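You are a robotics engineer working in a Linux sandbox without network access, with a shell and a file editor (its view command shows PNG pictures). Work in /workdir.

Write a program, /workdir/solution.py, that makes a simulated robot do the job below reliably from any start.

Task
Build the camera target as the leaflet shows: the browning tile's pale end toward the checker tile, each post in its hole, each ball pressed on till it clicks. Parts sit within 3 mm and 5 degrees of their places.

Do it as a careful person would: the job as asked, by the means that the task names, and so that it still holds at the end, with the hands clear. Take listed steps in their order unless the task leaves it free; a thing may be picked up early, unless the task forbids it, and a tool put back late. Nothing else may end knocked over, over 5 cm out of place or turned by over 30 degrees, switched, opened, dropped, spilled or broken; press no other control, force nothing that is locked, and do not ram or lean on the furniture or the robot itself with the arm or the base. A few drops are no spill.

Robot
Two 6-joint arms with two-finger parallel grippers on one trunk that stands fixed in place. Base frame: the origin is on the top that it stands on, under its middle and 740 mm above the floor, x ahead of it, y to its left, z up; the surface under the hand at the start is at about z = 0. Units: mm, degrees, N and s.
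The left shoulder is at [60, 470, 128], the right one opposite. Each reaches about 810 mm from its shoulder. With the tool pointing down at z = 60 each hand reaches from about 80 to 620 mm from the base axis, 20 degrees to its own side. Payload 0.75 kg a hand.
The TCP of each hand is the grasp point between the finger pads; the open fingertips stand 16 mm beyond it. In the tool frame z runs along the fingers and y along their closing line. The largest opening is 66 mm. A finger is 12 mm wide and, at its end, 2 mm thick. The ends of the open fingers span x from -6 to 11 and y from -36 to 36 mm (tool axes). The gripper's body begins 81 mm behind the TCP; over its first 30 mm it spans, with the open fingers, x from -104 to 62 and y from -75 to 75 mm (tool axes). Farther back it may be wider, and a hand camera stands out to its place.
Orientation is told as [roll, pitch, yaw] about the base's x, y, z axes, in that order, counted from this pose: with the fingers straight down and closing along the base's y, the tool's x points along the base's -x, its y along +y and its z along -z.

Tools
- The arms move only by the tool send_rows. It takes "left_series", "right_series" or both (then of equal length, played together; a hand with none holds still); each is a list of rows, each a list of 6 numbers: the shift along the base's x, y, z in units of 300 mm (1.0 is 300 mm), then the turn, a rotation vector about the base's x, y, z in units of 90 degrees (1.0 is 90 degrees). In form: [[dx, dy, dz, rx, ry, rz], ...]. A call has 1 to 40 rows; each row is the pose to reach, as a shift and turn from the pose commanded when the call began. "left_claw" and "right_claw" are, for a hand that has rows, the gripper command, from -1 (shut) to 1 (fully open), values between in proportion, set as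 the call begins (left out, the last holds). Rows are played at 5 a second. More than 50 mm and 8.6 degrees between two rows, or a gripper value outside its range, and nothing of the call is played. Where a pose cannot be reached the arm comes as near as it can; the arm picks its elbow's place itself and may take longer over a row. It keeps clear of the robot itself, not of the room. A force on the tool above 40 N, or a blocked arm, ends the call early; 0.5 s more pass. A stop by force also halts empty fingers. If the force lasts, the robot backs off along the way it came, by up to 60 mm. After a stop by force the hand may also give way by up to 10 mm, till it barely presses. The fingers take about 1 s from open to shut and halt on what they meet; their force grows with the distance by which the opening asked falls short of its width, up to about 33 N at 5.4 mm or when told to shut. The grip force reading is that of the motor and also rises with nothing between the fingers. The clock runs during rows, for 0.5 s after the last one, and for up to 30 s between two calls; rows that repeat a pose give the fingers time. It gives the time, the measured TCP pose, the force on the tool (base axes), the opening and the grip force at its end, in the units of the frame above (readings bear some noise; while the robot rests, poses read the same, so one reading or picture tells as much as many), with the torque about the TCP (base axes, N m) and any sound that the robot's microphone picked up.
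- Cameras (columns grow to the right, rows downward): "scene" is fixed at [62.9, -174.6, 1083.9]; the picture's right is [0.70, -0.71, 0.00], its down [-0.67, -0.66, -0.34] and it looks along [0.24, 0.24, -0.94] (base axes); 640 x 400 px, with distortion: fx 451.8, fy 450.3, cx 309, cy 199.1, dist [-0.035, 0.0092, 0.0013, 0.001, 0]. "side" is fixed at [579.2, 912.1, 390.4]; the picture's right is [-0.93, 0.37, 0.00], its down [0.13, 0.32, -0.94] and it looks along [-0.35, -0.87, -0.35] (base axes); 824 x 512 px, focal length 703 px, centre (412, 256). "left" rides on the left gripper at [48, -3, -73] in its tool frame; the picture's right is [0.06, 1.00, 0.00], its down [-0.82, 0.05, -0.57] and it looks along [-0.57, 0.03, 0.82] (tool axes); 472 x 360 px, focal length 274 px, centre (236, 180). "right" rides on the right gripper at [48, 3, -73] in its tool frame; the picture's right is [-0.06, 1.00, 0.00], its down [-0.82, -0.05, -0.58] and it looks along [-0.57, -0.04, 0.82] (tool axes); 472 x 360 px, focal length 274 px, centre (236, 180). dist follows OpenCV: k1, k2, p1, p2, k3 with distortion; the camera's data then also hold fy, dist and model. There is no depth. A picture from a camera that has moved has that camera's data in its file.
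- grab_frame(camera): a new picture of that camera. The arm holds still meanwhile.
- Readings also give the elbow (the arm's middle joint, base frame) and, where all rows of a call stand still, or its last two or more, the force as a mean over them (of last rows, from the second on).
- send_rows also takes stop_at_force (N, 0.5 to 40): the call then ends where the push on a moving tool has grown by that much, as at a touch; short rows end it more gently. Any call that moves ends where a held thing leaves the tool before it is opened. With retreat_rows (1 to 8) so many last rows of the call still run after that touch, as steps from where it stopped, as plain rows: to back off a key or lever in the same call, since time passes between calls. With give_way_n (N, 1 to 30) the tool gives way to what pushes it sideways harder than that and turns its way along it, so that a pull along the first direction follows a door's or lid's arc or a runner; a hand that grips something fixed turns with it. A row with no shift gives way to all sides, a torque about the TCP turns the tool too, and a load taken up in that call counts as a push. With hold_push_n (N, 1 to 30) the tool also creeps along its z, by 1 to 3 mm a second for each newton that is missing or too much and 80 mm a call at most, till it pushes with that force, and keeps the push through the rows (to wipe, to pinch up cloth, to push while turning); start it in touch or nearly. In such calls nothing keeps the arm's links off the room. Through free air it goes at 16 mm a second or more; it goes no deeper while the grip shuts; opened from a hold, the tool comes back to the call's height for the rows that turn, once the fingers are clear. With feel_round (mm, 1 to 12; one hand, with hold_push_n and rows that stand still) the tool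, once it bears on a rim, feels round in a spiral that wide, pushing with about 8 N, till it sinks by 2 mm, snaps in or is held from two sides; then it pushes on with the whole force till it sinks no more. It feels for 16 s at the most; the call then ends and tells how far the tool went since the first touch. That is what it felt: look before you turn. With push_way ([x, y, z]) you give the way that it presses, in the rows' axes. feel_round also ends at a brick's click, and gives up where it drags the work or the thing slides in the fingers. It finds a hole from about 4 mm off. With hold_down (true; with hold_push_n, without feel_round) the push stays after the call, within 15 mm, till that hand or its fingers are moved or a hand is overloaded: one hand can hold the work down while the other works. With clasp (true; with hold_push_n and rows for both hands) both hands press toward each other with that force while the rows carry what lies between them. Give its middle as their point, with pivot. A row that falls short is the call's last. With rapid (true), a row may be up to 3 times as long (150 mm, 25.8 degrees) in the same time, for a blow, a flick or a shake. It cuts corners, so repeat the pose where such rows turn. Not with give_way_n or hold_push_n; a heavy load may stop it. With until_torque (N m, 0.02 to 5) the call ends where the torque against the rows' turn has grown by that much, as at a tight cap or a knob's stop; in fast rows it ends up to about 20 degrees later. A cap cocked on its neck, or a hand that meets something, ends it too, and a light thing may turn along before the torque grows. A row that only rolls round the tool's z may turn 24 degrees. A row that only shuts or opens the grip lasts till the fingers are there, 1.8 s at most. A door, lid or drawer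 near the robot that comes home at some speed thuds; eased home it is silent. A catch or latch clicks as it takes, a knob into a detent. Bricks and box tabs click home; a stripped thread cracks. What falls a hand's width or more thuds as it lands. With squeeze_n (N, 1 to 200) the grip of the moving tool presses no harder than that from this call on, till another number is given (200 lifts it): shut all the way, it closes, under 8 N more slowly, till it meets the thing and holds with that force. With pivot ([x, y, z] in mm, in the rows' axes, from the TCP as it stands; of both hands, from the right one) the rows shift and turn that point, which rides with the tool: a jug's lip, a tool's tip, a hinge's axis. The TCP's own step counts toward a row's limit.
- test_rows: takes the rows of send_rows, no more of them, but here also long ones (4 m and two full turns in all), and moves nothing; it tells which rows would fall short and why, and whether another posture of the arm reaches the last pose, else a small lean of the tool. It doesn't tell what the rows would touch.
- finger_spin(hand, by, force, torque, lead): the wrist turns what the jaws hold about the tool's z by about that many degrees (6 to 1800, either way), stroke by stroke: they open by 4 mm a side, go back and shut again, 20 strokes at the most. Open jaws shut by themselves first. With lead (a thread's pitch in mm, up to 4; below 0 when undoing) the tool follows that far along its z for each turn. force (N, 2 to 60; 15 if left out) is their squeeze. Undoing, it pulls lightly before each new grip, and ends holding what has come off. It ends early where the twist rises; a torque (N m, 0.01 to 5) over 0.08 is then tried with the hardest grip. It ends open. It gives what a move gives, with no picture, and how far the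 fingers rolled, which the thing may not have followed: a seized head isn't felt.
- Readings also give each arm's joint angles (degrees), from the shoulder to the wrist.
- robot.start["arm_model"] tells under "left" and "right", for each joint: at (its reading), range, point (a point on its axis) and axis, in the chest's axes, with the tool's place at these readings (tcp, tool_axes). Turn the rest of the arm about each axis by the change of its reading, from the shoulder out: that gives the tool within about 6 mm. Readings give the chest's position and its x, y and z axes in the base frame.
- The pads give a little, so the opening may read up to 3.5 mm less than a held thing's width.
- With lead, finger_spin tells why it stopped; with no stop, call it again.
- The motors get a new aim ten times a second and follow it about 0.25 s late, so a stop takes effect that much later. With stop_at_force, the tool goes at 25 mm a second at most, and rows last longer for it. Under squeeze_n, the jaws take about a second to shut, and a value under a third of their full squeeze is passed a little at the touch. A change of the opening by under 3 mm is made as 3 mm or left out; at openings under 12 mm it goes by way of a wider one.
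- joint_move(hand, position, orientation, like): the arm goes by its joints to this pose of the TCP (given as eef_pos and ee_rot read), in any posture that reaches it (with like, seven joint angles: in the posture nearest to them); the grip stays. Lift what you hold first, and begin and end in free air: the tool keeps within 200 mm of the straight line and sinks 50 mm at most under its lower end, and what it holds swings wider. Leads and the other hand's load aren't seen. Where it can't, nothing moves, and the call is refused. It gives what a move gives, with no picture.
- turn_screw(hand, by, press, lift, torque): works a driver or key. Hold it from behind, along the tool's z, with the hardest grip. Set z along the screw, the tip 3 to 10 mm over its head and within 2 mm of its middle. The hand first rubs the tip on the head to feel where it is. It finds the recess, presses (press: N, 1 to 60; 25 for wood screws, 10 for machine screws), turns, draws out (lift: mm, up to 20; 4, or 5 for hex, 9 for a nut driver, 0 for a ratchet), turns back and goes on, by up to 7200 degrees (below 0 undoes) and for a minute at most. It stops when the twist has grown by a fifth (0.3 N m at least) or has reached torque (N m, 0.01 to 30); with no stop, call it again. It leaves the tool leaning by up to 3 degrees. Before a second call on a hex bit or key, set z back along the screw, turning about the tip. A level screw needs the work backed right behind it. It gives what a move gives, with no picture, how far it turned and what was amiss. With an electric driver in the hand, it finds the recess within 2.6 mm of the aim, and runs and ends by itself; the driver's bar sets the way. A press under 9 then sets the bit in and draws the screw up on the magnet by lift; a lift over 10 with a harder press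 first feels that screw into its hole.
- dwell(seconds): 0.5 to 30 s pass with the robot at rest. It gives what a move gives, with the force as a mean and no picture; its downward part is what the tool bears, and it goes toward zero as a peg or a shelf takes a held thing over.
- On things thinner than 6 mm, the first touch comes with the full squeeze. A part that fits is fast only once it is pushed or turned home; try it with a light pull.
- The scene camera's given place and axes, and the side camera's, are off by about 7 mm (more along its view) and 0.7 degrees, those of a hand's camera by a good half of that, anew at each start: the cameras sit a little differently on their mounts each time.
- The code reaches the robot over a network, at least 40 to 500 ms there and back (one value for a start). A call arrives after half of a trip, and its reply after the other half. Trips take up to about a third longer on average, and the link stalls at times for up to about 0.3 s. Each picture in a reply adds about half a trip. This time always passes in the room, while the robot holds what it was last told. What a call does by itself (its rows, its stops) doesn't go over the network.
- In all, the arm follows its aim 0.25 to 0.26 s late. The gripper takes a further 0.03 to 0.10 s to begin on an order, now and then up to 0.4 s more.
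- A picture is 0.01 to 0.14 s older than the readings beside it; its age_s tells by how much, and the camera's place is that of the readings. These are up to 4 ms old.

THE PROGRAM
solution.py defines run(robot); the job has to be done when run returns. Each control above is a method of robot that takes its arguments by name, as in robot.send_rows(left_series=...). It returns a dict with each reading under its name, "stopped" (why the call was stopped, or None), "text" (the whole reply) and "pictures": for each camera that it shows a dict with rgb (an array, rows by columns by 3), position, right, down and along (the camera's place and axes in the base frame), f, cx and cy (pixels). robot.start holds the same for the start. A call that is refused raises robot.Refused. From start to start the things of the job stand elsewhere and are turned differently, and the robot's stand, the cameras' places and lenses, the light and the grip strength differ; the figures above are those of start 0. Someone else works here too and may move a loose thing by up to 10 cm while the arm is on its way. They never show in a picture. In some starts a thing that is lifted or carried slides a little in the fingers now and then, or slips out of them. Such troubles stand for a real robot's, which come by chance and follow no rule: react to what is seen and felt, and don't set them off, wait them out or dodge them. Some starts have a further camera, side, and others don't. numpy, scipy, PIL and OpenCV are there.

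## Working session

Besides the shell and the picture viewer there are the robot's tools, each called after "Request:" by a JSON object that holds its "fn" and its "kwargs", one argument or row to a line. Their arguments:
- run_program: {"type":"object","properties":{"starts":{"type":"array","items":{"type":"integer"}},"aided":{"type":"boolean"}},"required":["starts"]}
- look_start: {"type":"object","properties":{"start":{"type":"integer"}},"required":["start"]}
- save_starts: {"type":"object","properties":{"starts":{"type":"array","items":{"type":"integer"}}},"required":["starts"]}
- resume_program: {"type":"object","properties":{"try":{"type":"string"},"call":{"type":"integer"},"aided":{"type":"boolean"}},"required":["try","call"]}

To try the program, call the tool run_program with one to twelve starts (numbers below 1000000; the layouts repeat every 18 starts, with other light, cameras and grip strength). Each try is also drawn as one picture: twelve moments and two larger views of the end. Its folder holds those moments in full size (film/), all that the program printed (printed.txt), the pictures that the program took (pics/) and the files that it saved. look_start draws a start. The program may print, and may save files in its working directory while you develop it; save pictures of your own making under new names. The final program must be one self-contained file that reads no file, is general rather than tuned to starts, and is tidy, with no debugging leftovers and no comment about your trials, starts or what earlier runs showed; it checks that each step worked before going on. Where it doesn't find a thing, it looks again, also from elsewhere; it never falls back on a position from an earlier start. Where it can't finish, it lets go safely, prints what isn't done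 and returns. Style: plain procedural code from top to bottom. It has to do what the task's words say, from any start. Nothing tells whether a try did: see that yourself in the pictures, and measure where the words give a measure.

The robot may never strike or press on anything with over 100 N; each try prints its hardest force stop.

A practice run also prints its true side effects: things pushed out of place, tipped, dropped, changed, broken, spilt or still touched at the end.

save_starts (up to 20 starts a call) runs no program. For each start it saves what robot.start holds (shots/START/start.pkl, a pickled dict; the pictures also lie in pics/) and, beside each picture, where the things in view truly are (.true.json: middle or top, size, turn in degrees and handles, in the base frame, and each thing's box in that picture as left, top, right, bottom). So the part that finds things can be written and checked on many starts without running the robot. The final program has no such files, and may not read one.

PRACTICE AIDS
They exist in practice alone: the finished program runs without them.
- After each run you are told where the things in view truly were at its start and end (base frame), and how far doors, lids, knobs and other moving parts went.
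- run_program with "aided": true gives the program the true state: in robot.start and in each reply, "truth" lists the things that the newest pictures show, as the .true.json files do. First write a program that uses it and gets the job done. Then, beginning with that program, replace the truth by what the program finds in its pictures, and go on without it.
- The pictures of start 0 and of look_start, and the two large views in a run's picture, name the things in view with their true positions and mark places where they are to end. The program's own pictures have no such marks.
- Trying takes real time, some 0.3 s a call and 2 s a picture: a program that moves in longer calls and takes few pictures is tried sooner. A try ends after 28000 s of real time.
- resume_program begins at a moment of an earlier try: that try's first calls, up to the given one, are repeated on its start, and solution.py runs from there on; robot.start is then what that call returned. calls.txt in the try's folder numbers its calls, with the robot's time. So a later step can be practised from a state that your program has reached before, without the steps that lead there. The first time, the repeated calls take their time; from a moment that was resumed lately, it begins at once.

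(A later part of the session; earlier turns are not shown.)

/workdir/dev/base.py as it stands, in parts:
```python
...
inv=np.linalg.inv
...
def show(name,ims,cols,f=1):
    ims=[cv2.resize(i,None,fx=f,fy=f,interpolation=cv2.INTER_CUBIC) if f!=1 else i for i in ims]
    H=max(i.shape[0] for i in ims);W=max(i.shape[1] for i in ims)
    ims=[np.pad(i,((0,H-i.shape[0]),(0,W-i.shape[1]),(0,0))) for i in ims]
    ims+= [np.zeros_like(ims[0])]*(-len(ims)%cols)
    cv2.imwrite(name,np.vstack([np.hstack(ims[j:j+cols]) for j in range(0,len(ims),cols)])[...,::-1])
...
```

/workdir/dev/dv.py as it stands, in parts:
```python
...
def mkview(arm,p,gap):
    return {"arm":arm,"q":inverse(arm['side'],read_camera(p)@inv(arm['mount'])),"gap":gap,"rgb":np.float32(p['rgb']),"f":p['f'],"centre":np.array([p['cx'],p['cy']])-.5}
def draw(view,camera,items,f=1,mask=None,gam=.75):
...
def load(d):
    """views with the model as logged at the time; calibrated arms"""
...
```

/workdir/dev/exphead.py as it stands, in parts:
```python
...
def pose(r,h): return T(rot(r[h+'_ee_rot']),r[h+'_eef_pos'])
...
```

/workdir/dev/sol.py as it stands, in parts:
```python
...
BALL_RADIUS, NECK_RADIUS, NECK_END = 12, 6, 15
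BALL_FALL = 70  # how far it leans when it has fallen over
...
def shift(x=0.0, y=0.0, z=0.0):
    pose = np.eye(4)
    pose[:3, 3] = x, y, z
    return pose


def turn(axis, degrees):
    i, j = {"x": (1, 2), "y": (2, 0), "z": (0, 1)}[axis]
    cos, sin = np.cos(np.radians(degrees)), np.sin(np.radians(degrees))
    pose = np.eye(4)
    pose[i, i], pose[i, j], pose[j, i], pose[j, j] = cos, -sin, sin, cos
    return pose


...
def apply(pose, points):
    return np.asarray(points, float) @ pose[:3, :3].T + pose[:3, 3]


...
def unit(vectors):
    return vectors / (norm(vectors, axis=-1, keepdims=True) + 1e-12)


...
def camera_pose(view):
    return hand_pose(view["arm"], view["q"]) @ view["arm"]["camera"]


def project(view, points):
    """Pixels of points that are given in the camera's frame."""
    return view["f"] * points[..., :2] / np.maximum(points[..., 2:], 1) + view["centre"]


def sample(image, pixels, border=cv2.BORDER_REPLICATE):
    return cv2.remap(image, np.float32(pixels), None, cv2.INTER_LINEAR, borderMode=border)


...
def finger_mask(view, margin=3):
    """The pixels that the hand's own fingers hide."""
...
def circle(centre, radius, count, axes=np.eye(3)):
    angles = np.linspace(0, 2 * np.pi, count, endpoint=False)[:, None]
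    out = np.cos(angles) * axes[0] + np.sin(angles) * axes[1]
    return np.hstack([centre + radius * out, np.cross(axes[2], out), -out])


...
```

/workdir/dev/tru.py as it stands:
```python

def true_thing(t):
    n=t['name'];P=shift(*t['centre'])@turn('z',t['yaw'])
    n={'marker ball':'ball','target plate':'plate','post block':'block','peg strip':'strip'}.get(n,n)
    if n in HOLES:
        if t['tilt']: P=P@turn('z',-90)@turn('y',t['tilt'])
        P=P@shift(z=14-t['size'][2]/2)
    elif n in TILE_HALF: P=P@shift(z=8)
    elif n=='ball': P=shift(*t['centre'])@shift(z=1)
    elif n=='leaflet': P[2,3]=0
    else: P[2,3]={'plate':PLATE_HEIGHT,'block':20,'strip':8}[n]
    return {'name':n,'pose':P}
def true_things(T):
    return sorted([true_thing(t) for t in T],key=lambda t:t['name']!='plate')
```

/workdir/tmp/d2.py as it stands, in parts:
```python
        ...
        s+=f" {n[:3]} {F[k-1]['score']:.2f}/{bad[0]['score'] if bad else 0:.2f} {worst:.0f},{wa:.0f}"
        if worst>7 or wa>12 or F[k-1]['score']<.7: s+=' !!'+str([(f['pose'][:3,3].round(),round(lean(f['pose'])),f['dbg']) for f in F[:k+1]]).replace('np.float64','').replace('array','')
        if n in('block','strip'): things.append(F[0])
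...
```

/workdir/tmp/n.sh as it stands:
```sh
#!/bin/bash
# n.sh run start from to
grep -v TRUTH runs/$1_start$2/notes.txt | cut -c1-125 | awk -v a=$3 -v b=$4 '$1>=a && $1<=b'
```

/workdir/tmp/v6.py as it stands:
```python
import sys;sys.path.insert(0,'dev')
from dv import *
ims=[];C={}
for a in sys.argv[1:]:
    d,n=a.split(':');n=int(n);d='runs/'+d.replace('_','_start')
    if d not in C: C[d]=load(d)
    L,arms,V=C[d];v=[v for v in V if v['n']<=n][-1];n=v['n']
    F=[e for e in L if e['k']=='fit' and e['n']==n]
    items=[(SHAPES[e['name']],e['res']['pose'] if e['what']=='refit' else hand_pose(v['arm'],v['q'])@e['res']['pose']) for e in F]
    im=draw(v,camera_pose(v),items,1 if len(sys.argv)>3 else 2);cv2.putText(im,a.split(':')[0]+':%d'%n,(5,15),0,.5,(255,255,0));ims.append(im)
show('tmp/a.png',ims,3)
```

View /workdir/tmp/a.png

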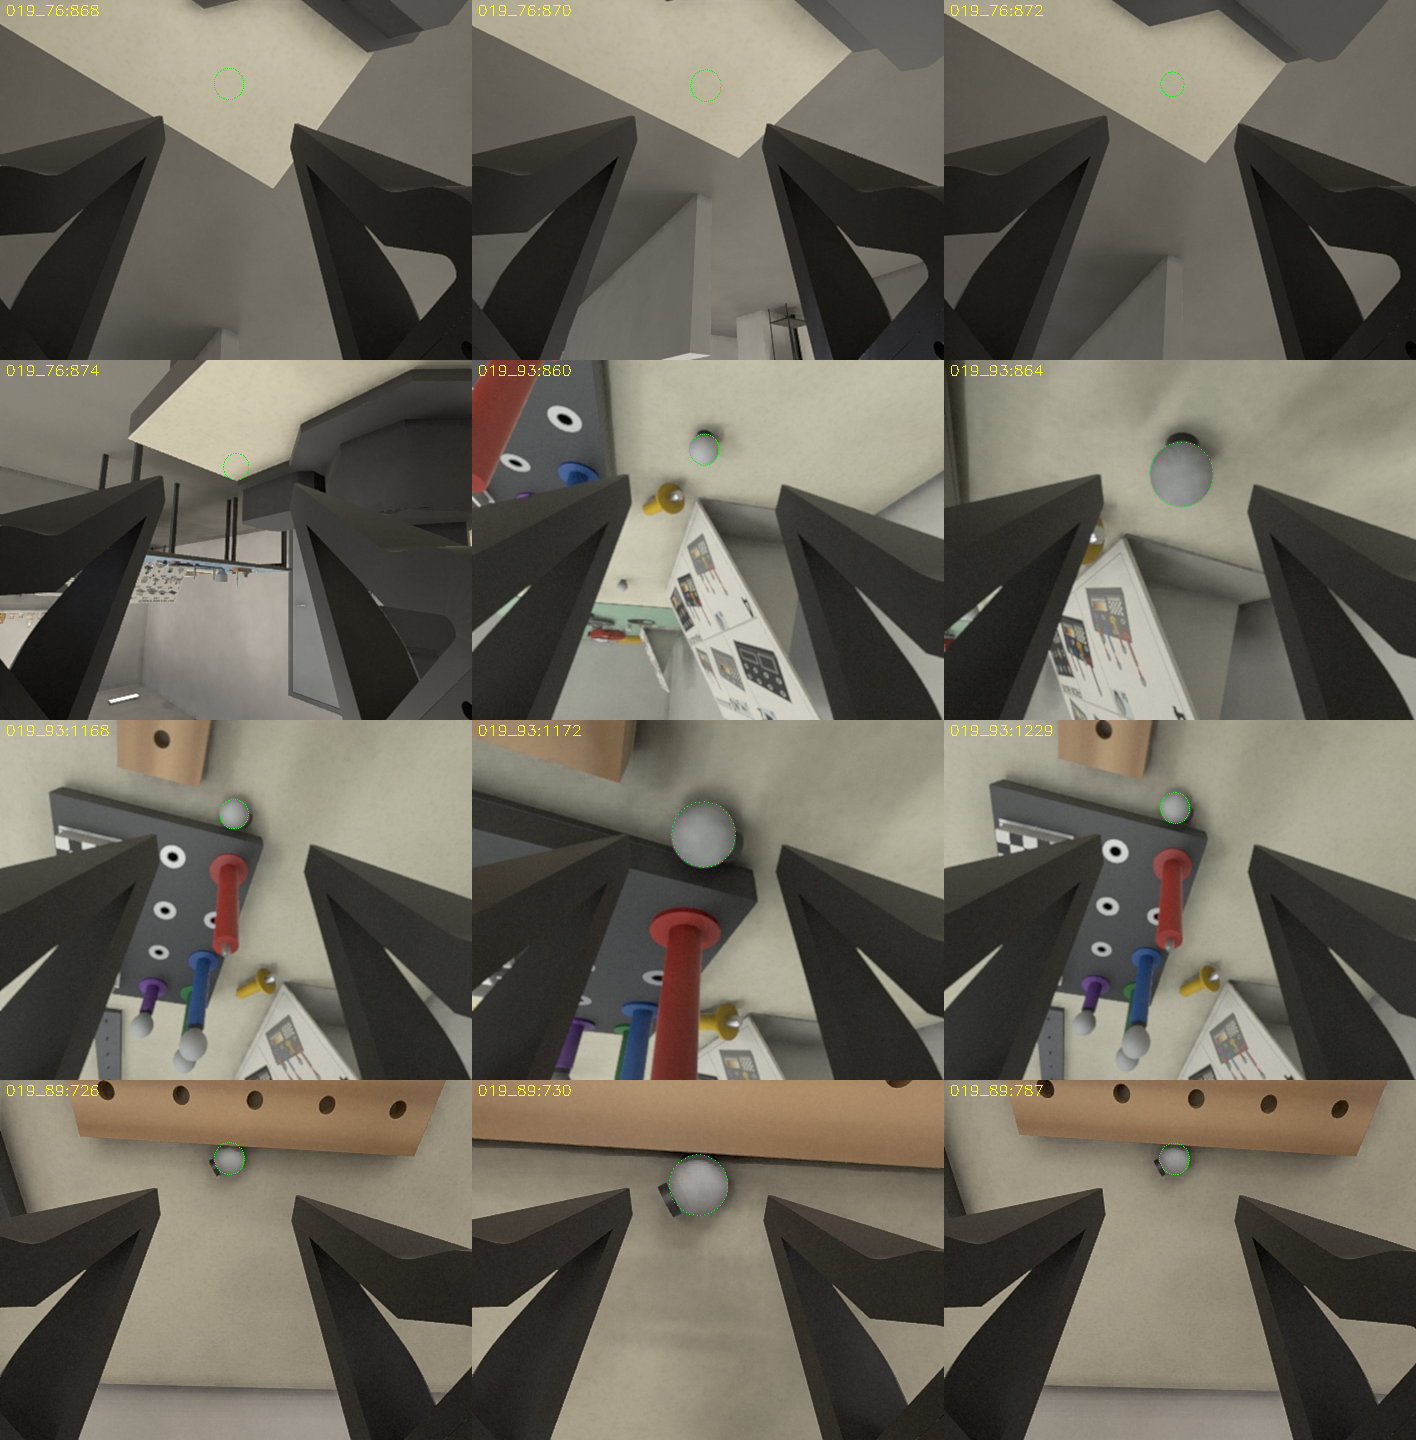

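```bash
cd /workdir; tmp/n.sh 019 93 858 905 | grep -v -E "cand |leaflet|plate" | cut -c1-90; tmp/n.sh 019 93 364 412 | grep -v -E "cand |leaflet|plate"| cut -c1-90; python tmp/v6.py 019_93:872 019_93:876 019_93:884 019_93:990 019_93:366 019_93:370 019_93:376 019_93:382 019_93:411; grep -h -B1 "refit ball" runs/018*/notes.txt | grep press | awk '{print $3}' | sort -n | uniq -c
```

```text
858 PLAN ball [508.2  23.7  11.1] -> blue post left 30.0 cost 6.6 1511.5
860    refit ball m0.90 s1.00 [-0.2 -2.8  0.5  0.   0.   0. ]
860    neck 0.26 260 0.1
862    refit ball m0.96 s1.00 [-0.6  3.2  3.3 -0.  -0.   0. ]
864    refit ball m0.98 s1.00 [-0.2 -0.1  0.   0.   0.  -0. ]
868    gap 21.1
870    held ball m0.85 s0.56 [-0.  -0.1 -0.1 -0.   0.  -0. ]
874    held ball m0.76 s0.60 [ 0.6 -0.1  1.2  0.  -0.   0. ]
874    refit blue  m0.87 s0.24 [-0.  -0.2 -0.   0.3  0.2 -0. ]
879    held ball m0.76 s0.60 [-0.1  0.   0.3  0.   0.   0. ]
879    refit blue  m0.98 s0.35 [-0.1 -0.4 -0.1  0.3  0.3  0. ]
883    at [-0.8  0.6  8.9] [0. 0.]
884    lower [ 0.3 -0.8  9.1]
885    lower [ 1.   0.4 16.2]
886    held ball m0.72 s0.60 [-0.  0.  0. -0.  0. -0.]
886    refit blue  m0.98 s0.35 [-0.2 -0.4 -0.2  0.3  0.2  0. ]
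887    at [ 0.5  0.2 11.9] [0. 0.]
888    lower [ 1.7 -1.2  9.1]
889    lower [ 0.   1.2 11.2]
890    held ball m0.79 s0.60 [ 0.  0. -0. -0.  0. -0.]
890    refit blue  m0.98 s0.33 [-0.1 -0.7  0.   0.8  0.5 -0. ]
893    at [ 0.3 -0.5 10. ] [ 0.3 -0.9]
894    lower [ 1.7 -2.3  9.2]
895    lower [ 1.2 -0.2 14.4]
896    held ball m0.83 s0.60 [-0. -0.  0. -0.  0. -0.]
896    refit blue  m0.96 s0.35 [-0.4 -0.3 -0.1 -0.  -0.   0. ]
900    at [ 0.7 -0.4 12. ] [0.2 0.7]
901    lower [ 1.2 -1.6  8.8]
902    lower [ 1.7 -0.  15.3]
903    held ball m0.79 s0.58 [ 0. -0. -0.  0.  0. -0.]
903    refit blue  m1.00 s0.35 [-0.  -0.4 -0.2  0.2  0.4  0. ]
364 STOCK lacking [] placed 2
366    refit brown m0.80 s0.88 [-0.7  0.7  1.6  0.7 -0.   0.3]
368    refit brown m0.96 s0.76 [ 0.3 -0.1  0.5  0.1 -0.1  0.1]
371    refit brown m0.92 s0.75 [-0.   0.1 -0.1 -0.1 -0.4  0. ]
376    gap 35.0
378    held brown m0.71 s0.82 [ 0.1  0.8 -0.6 -0.1 -0.3 -0.2]
382    held brown m0.84 s0.82 [0.  0.  0.1 0.3 0.2 0. ]
385    held brown m0.82 s0.82 [-0.  -0.  -0.   0.1 -0.2  0. ]
387    at [0.4 0.4 7.3] [0. 0.]
388    corner [3.6 0.5 4.4]
389    press 4 [3.8 1.  4.1]
390    lower [2.1 0.9 7.5]
391    held brown m0.85 s0.82 [-0.  -0.   0.1 -0.   0.7  0.2]
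394    at [-0.5 -0.3  7.6] [0. 0.]
395    corner [-1.   1.7  2.7]
396    press 4 [-0.9  2.   1.4]
397    lower [-1.  -0.   6.8]
398    held brown m0.74 s0.84 [-0.3  0.  -0.3 -0.3  2.9  0. ]
402    at [-0.3 -1.4  6.3] [ 0.  -0.6]
403    corner [-1.2  1.4  3.3]
404    press 4 [-0.8  1.8  2.8]
405    lower [ 0.5  3.7 11.4]
406    held brown m0.79 s0.86 [-0.2 -0.  -0.  -0.2  2.1  0.1]
407    at [-0.   0.8  6.7] [0.4 0.7]
408    corner [-0.1  3.7  4.9]
409    press 4 [-0.6  3.7  1.9]
410    lower [-0.9  1.   8.9]
411    held brown m1.00 s0.70 [17.9  0.1 -2.7  0.1  2.7  0.1]
411 SETBACK the browning tile has slid in the fingers
      1 8
      2 12
     36 16
     16 20
      4 24
```

View /workdir/tmp/a.png

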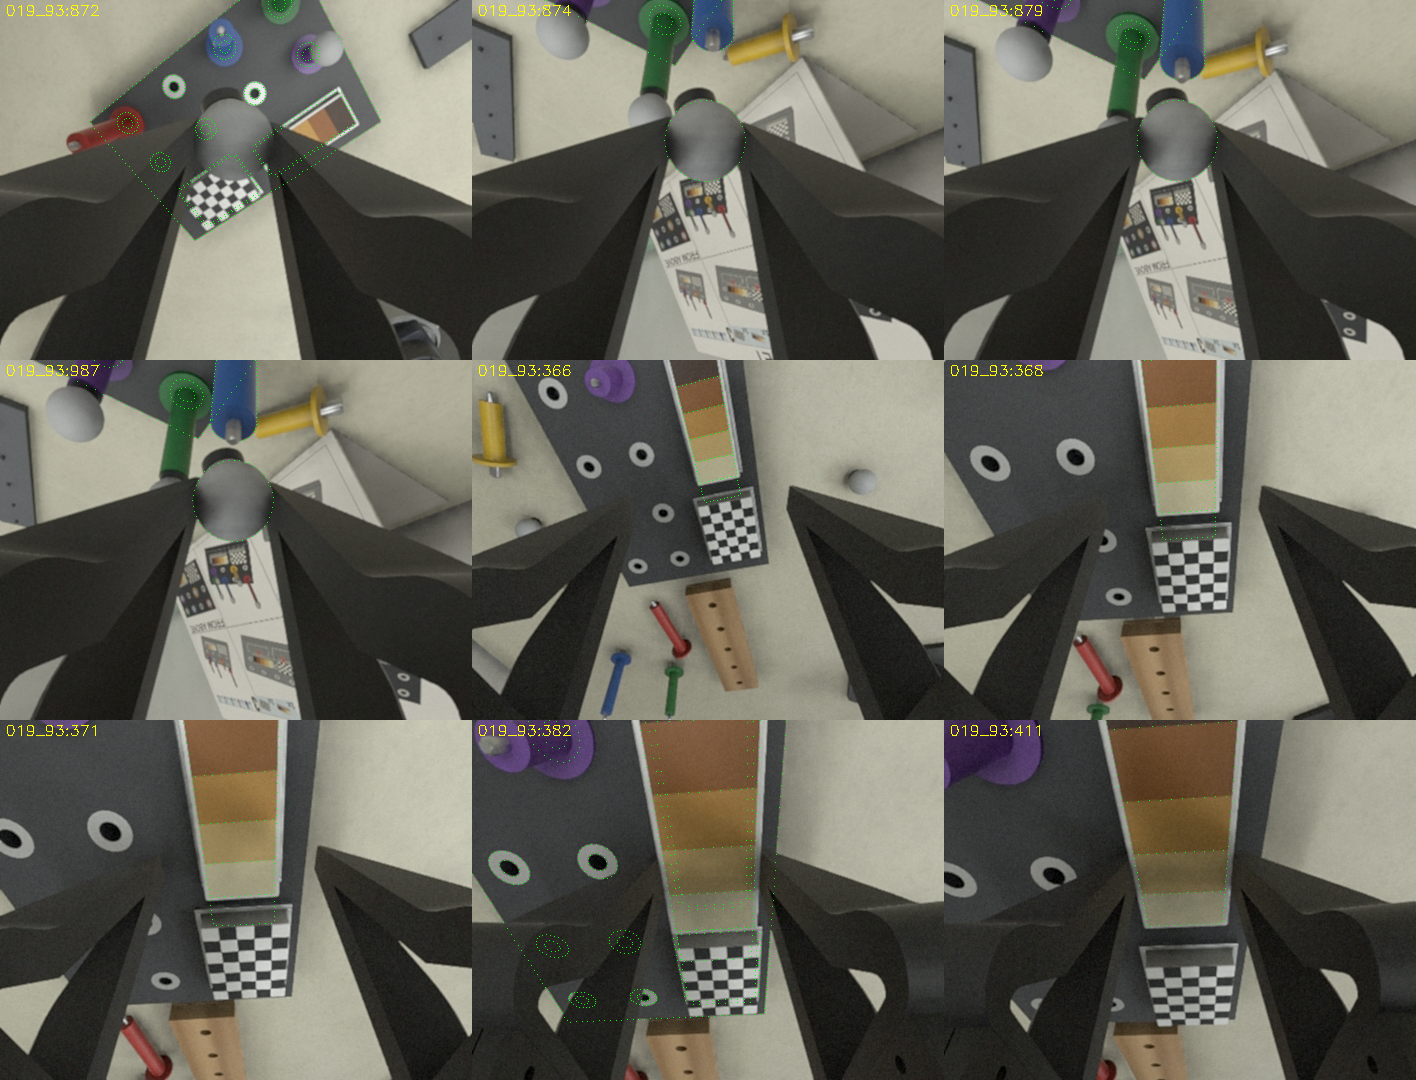

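```bash
cd /workdir; cat > tmp/nk0.py <<'E'
import sys;sys.path.insert(0,'dev')
from dv import *
out=[]
for d in sorted(glob.glob('runs/01[789]_*')):
    L,arms,V=load(d);seq=[]
    for e in L:
        if e['k']=='fit' and e['name']=='ball' and e['what']=='refit' and e['res']['match']>.5 and e['prior'][2,3]<45:
            v=[v for v in V if v['n']<=e['n']][-1]
            if v['held']: continue
            a=v['arm'];c=e['res']['pose'][:3,3]
            tr=[t for t in v['truth'] or [] if t['name']=='marker ball']
            t=min(tr,key=lambda t:norm(np.array(t['centre'])-c)) if tr else None
            out.append(dict(d=d[5:],n=e['n'],view=dict(v,truth=None,rgb=np.uint8(v['rgb']),arm={k:a[k] for k in('base','offsets','camera','table','side')}),pose=e['res']['pose'],truth=t))
pickle.dump(out,open('tmp/necks.pkl','wb'));print(len(out));print(out[0]['truth'])
print([(o['d'],o['n'],o['truth']['centre']) for o in out if o['truth'] and o['truth']['centre'][2] not in(14,22)])
E
python tmp/nk0.py
```

```text
431
{'name': 'marker ball', 'centre': [147.0, -117.0, 14.0], 'size': [24.0, 23.0, 27.0], 'yaw': -173.0, 'tilt': 0, 'foot_top_z': [0.0, 27.0]}
[('019_start74', 492, [347.0, -109.0, 36.0]), ('019_start74', 494, [347.0, -109.0, 36.0]), ('019_start74', 496, [347.0, -109.0, 36.0]), ('019_start87', 803, [302.0, 74.0, 36.0]), ('019_start87', 805, [302.0, 74.0, 36.0]), ('019_start87', 807, [302.0, 74.0, 36.0]), ('019_start87', 831, [344.0, 87.0, 33.0]), ('019_start87', 833, [344.0, 87.0, 33.0]), ('019_start87', 835, [344.0, 87.0, 33.0]), ('019_start89', 629, [428.0, 264.0, 11.0]), ('019_start89', 631, [428.0, 264.0, 11.0]), ('019_start89', 633, [428.0, 264.0, 11.0]), ('019_start89', 726, [393.0, 263.0, 11.0]), ('019_start89', 728, [393.0, 263.0, 11.0]), ('019_start89', 730, [393.0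, 263.0, 11.0]), ('019_start89', 787, [394.0, 266.0, 11.0]), ('019_start89', 789, [394.0, 266.0, 11.0]), ('019_start89', 791, [394.0, 266.0, 11.0]), ('019_start89', 874, [498.0, 467.0, 11.0]), ('019_start89', 1003, [498.0, 467.0, 11.0]), ('019_start89', 1005, [498.0, 467.0, 11.0]), ('019_start89', 1008, [498.0, 467.0, 11.0]), ('019_start93', 1168, [412.0, 139.0, 11.0]), ('019_start93', 1170, [412.0, 139.0, 11.0]), ('019_start93', 1172, [412.0, 139.0, 11.0]), ('019_start93', 1229, [410.0, 138.0, 11.0])]
```

```bash
cd /workdir; cat > tmp/nk1.py <<'E'
import sys;sys.path.insert(0,'dev')
from dv import *
D=pickle.load(open('tmp/necks.pkl','rb'))
def scores_of(view,centre,thr):
    camera=camera_pose(view)
    poses=[shift(*centre)]+[shift(*centre)@turn("z",yaw)@turn("y",BALL_FALL) for yaw in range(0,360,4)]
    neck=np.vstack([circle((0,0,z),r,16)[:,:3] for r,z in ((5.5,-12),(5.5,-13.5),(4.5,-14.5),(2,-14.5))])
    points=np.array([apply(pose,neck) for pose in poses])
    rays,sight=unit(points-camera[:3,3]),centre-camera[:3,3]
    shown=(norm(np.cross(rays,sight),axis=2)>BALL_RADIUS+0.5)|(((points-centre)*rays).sum(axis=2)<0)
    pix=project(view,apply(inv(camera),points))
    shown&=sample(1-finger_mask(view),pix,cv2.BORDER_CONSTANT)>0
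    grey=(sample(np.float32(view["rgb"]),pix)/view["arm"]["table"]).mean(axis=2)
    s=((1-grey/thr).clip(-.5,.5)*shown).sum(axis=1)
    return s,poses,grey[np.argmax(s)][shown[np.argmax(s)]]
for thr in (.3,.38,.45):
    R=[]
    for o in D:
        v=o['view'];c=o['pose'][:3,3];s,poses,g=scores_of(v,c,thr);cam=camera_pose(v)
        R.append((o['truth']['tilt']>20,s[1:].max()-max(s[0],0),s[0],4*s[1:].argmax(),norm(cam[:3,3]-c),np.degrees(np.arcsin(unit(cam[:3,3]-c)[2])),o['d'],o['n'],o['truth']['tilt'],o['truth']['yaw']))
    print('thr',thr)
    print(' upright worst',[(round(r[1],1),r[6][2:],r[7],round(r[4]),round(r[5])) for r in sorted((r for r in R if not r[0]),key=lambda r:-r[1])[:8]])
    print(' fallen',[(round(r[1],1),int(r[3]),r[7],round(r[4]),round(r[5])) for r in R if r[0]])
print([(r[7],r[8],r[9]) for r in R if r[0]])
E
python tmp/nk1.py | sed 's/np.float64//g;s/np.float32//g;s/[()]//g'
```

```text
thr 0.3
 upright worst [28.9, '9_start74', 496, 123, 67, 27.8, '9_start74', 494, 143, 71, 20.7, '9_start87', 807, 112, 65, 19.7, '9_start87', 805, 136, 69, 16.6, '9_start76', 548, 105, 71, 16.1, '8_start79', 418, 135, 42, 15.4, '8_start75', 711, 112, 38, 14.8, '8_start74', 621, 124, 38]
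 fallen [6.5, 228, 831, 233, 88, 20.8, 16, 833, 136, 4, 21.0, 16, 835, 114, 0, -1.9, 32, 629, 233, 74, 0.0, 8, 631, 143, 44, -0.8, 4, 633, 118, 41, 1.5, 288, 726, 235, 75, 5.2, 324, 728, 140, 88, 6.4, 324, 730, 117, 84, 3.3, 292, 787, 236, 75, 9.1, 324, 789, 139, 89, 8.9, 328, 791, 117, 85, 5.3, 208, 874, 239, 74, 9.1, 204, 1003, 238, 88, 0.0, 164, 1005, 140, 16, 2.9, 36, 1008, 119, 15, 4.2, 96, 1168, 244, 72, 4.3, 176, 1170, 123, 57, 7.8, 180, 1172, 107, 53, 7.1, 120, 1229, 240, 73]
thr 0.38
 upright worst [29.5, '9_start74', 496, 123, 67, 29.5, '9_start74', 494, 143, 71, 25.3, '9_start87', 807, 112, 65, 24.2, '9_start87', 805, 136, 69, 24.1, '9_start76', 548, 105, 71, 21.9, '8_start80', 526, 145, 56, 21.8, '8_start80', 528, 124, 52, 21.3, '8_start79', 418, 135, 42]
 fallen [9.2, 92, 831, 233, 88, 25.5, 16, 833, 136, 4, 25.9, 16, 835, 114, 0, 1.5, 24, 629, 233, 74, 3.5, 208, 631, 143, 44, 9.1, 208, 633, 118, 41, 11.8, 288, 726, 235, 75, 11.3, 320, 728, 140, 88, 12.2, 312, 730, 117, 84, 13.3, 292, 787, 236, 75, 14.0, 324, 789, 139, 89, 13.4, 312, 791, 117, 85, 9.1, 208, 874, 239, 74, 17.0, 204, 1003, 238, 88, 7.3, 40, 1005, 140, 16, 15.8, 36, 1008, 119, 15, 8.5, 164, 1168, 244, 72, 9.7, 180, 1170, 123, 57, 13.3, 196, 1172, 107, 53, 11.3, 164, 1229, 240, 73]
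thr 0.45
 upright worst [29.5, '9_start74', 494, 143, 71, 29.5, '9_start74', 496, 123, 67, 27.5, '9_start87', 807, 112, 65, 27.2, '8_start80', 528, 124, 52, 27.1, '9_start76', 548, 105, 71, 26.9, '8_start80', 526, 145, 56, 26.3, '9_start87', 805, 136, 69, 24.8, '8_start76', 294, 107, 71]
 fallen [14.8, 92, 831, 233, 88, 20.9, 16, 833, 136, 4, 28.2, 16, 835, 114, 0, 3.5, 24, 629, 233, 74, 12.0, 208, 631, 143, 44, 16.0, 208, 633, 118, 41, 17.5, 288, 726, 235, 75, 14.9, 320, 728, 140, 88, 16.0, 312, 730, 117, 84, 18.6, 292, 787, 236, 75, 16.6, 324, 789, 139, 89, 16.9, 316, 791, 117, 85, 10.6, 208, 874, 239, 74, 20.4, 204, 1003, 238, 88, 16.0, 40, 1005, 140, 16, 17.8, 36, 1008, 119, 15, 11.9, 164, 1168, 244, 72, 13.3, 196, 1170, 123, 57, 17.1, 196, 1172, 107, 53, 13.8, 168, 1229, 240, 73]
[831, 74, -171.0, 833, 74, -171.0, 835, 74, -171.0, 629, 74, -55.0, 631, 74, -55.0, 633, 74, -55.0, 726, 98, -174.0, 728, 98, -174.0, 730, 98, -174.0, 787, 98, -172.0, 789, 98, -172.0, 791, 98, -172.0, 874, 71, 159.0, 1003, 71, 159.0, 1005, 71, 159.0, 1008, 71, 159.0, 1168, 71, -154.0, 1170, 71, -154.0, 1172, 71, -154.0, 1229, 71, -155.0]
```

```bash
cd /workdir; cat > tmp/nk2.py <<'E'
import sys;sys.path.insert(0,'dev')
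from dv import *
D=pickle.load(open('tmp/necks.pkl','rb'))
want=[('74',496),('87',807),('76',548),('79',418),('75',711),('74',621),('80',526),('76',294)]
ims=[]
for o in D:
    if o['truth']['tilt']>20 or (o['d'][-2:],o['n']) in want:
        v=o['view'];cam=camera_pose(v);c=apply(inv(cam),o['pose'][:3,3]);p=project(v,c);r=v['f']*26/c[2]
        g=np.linspace(-r,r,180);x,y=np.meshgrid(g+p[0],g+p[1]);im=np.ascontiguousarray(cv2.remap(v['rgb'],np.float32(x),np.float32(y),cv2.INTER_CUBIC))
        cv2.putText(im,'%s:%d t%d'%(o['d'][-2:],o['n'],o['truth']['tilt']),(3,14),0,.45,(255,0,0));ims.append(im)
show('tmp/a.png',ims,8)
E
python tmp/nk2.py
```

```text
(no output)
```

View /workdir/tmp/a.png

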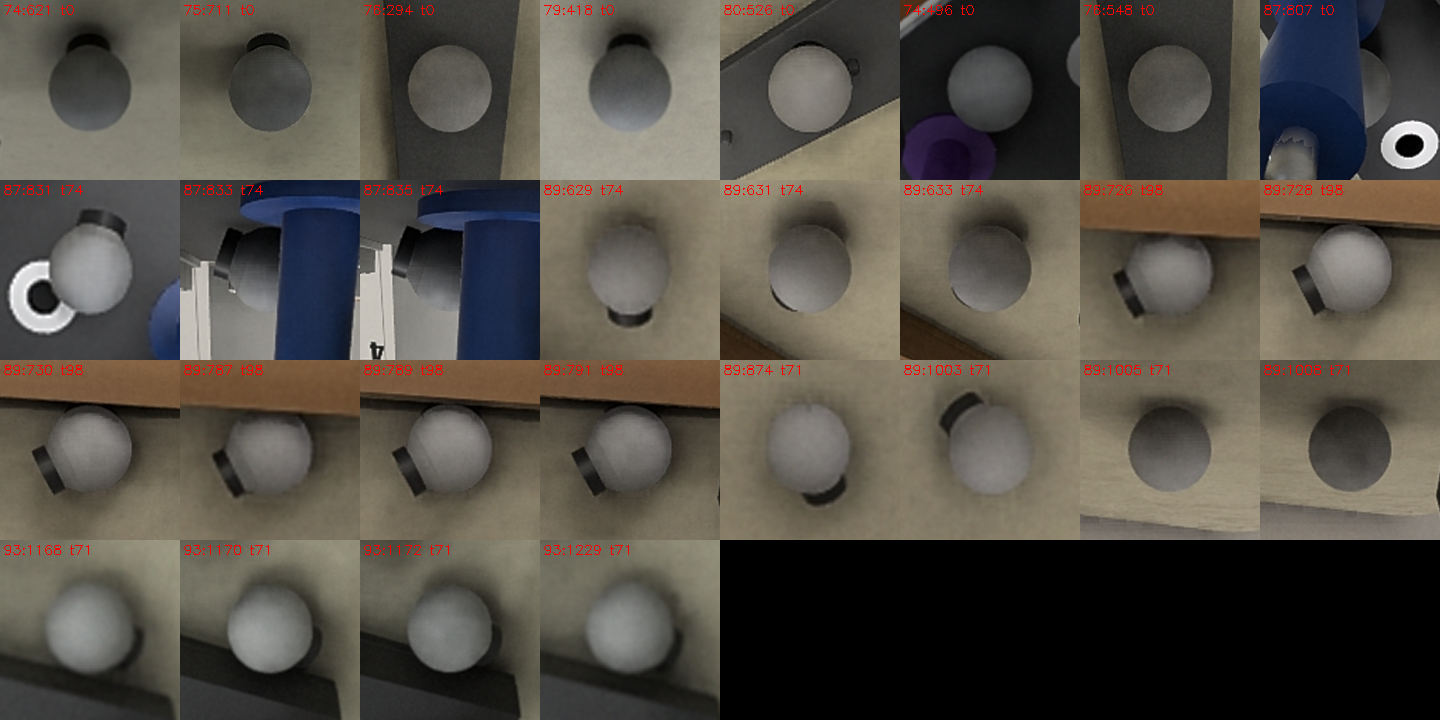

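```bash
cd /workdir; cat > tmp/nk1.py <<'E'
import sys;sys.path.insert(0,'dev')
from dv import *
D=pickle.load(open('tmp/necks.pkl','rb'))
def contrast_of(view,centre,r0,r1,w,k):
    camera=camera_pose(view);sight=unit(centre-camera[:3,3])
    poses=[shift(*centre)@turn("z",yaw)@turn("y",BALL_FALL) for yaw in range(0,360,5)]
    ways=unit(np.cross(sight,np.cross(sight,[pose[:3,2] for pose in poses])))
    points=apply(inv(camera),[centre+r*ways for r in (r0,r1)])
    near,far=ndimage.uniform_filter1d(sample(np.float32(view["rgb"]),project(view,points)).mean(axis=2),w,mode="wrap")
    c=np.min([far,np.roll(near,k),np.roll(near,-k)],axis=0)/near*(ways[:,2]>-0.4)
    return c
for r0,r1,w,k in ((13.3,19,5,10),(13.6,19,5,10),(13,18,7,11),(13.5,18,7,11),(14,19,5,10)):
    R=[]
    for o in D:
        v=o['view'];c=o['pose'][:3,3];cam=camera_pose(v)
        if norm(cam[:3,3]-c)<200: continue
        s=contrast_of(v,c,r0,r1,w,k)
        R.append((o['truth']['tilt']>20,float(s.max()),int(5*s.argmax()),int(np.degrees(np.arcsin(unit(cam[:3,3]-c)[2]))),o['d'][-2:],o['n']))
    print(r0,r1,w,k,len(R))
    print(' upright worst',[(round(r[1],2),*r[3:]) for r in sorted((r for r in R if not r[0]),key=lambda r:-r[1])[:6]])
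    print(' fallen',[(round(r[1],2),r[2],r[5]) for r in R if r[0]])
E
python tmp/nk1.py
```

```text
13.3 19 5 10 146
 upright worst [(1.47, 72, '95', 715), (1.41, 72, '78', 432), (1.4, 72, '77', 406), (1.4, 72, '90', 547), (1.39, 72, '76', 318), (1.35, 73, '76', 644)]
 fallen [(2.41, 220, 831), (3.11, 35, 629), (1.78, 295, 726), (1.82, 305, 787), (3.26, 195, 874), (2.66, 195, 1003), (1.23, 100, 1168), (1.55, 105, 1229)]
13.6 19 5 10 146
 upright worst [(1.43, 72, '95', 715), (1.39, 72, '90', 547), (1.38, 72, '78', 432), (1.37, 72, '76', 318), (1.36, 72, '77', 406), (1.34, 73, '76', 644)]
 fallen [(2.42, 220, 831), (3.36, 35, 629), (1.79, 295, 726), (1.77, 300, 787), (3.41, 195, 874), (2.94, 195, 1003), (1.26, 105, 1168), (1.43, 110, 1229)]
13 18 7 11 146
 upright worst [(1.54, 72, '95', 715), (1.52, 72, '77', 406), (1.44, 72, '78', 432), (1.42, 72, '90', 547), (1.38, 73, '72', 291), (1.38, 72, '79', 416)]
 fallen [(1.59, 225, 831), (2.3, 30, 629), (2.04, 295, 726), (2.1, 300, 787), (2.72, 210, 874), (2.03, 195, 1003), (0.96, 135, 1168), (1.2, 95, 1229)]
13.5 18 7 11 146
 upright worst [(1.45, 72, '95', 715), (1.41, 72, '90', 547), (1.41, 72, '78', 432), (1.39, 72, '77', 406), (1.35, 72, '79', 416), (1.35, 73, '72', 291)]
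 fallen [(1.79, 225, 831), (2.65, 30, 629), (1.92, 295, 726), (1.9, 300, 787), (3.27, 200, 874), (3.0, 195, 1003), (1.1, 130, 1168), (1.38, 100, 1229)]
14 19 5 10 146
 upright worst [(1.42, 72, '95', 715), (1.37, 72, '90', 547), (1.35, 72, '78', 432), (1.34, 72, '76', 318), (1.34, 72, '77', 406), (1.32, 73, '76', 644)]
 fallen [(2.23, 220, 831), (3.25, 35, 629), (1.88, 295, 726), (1.78, 300, 787), (3.46, 195, 874), (2.97, 195, 1003), (1.19, 80, 1168), (1.35, 110, 1229)]
```

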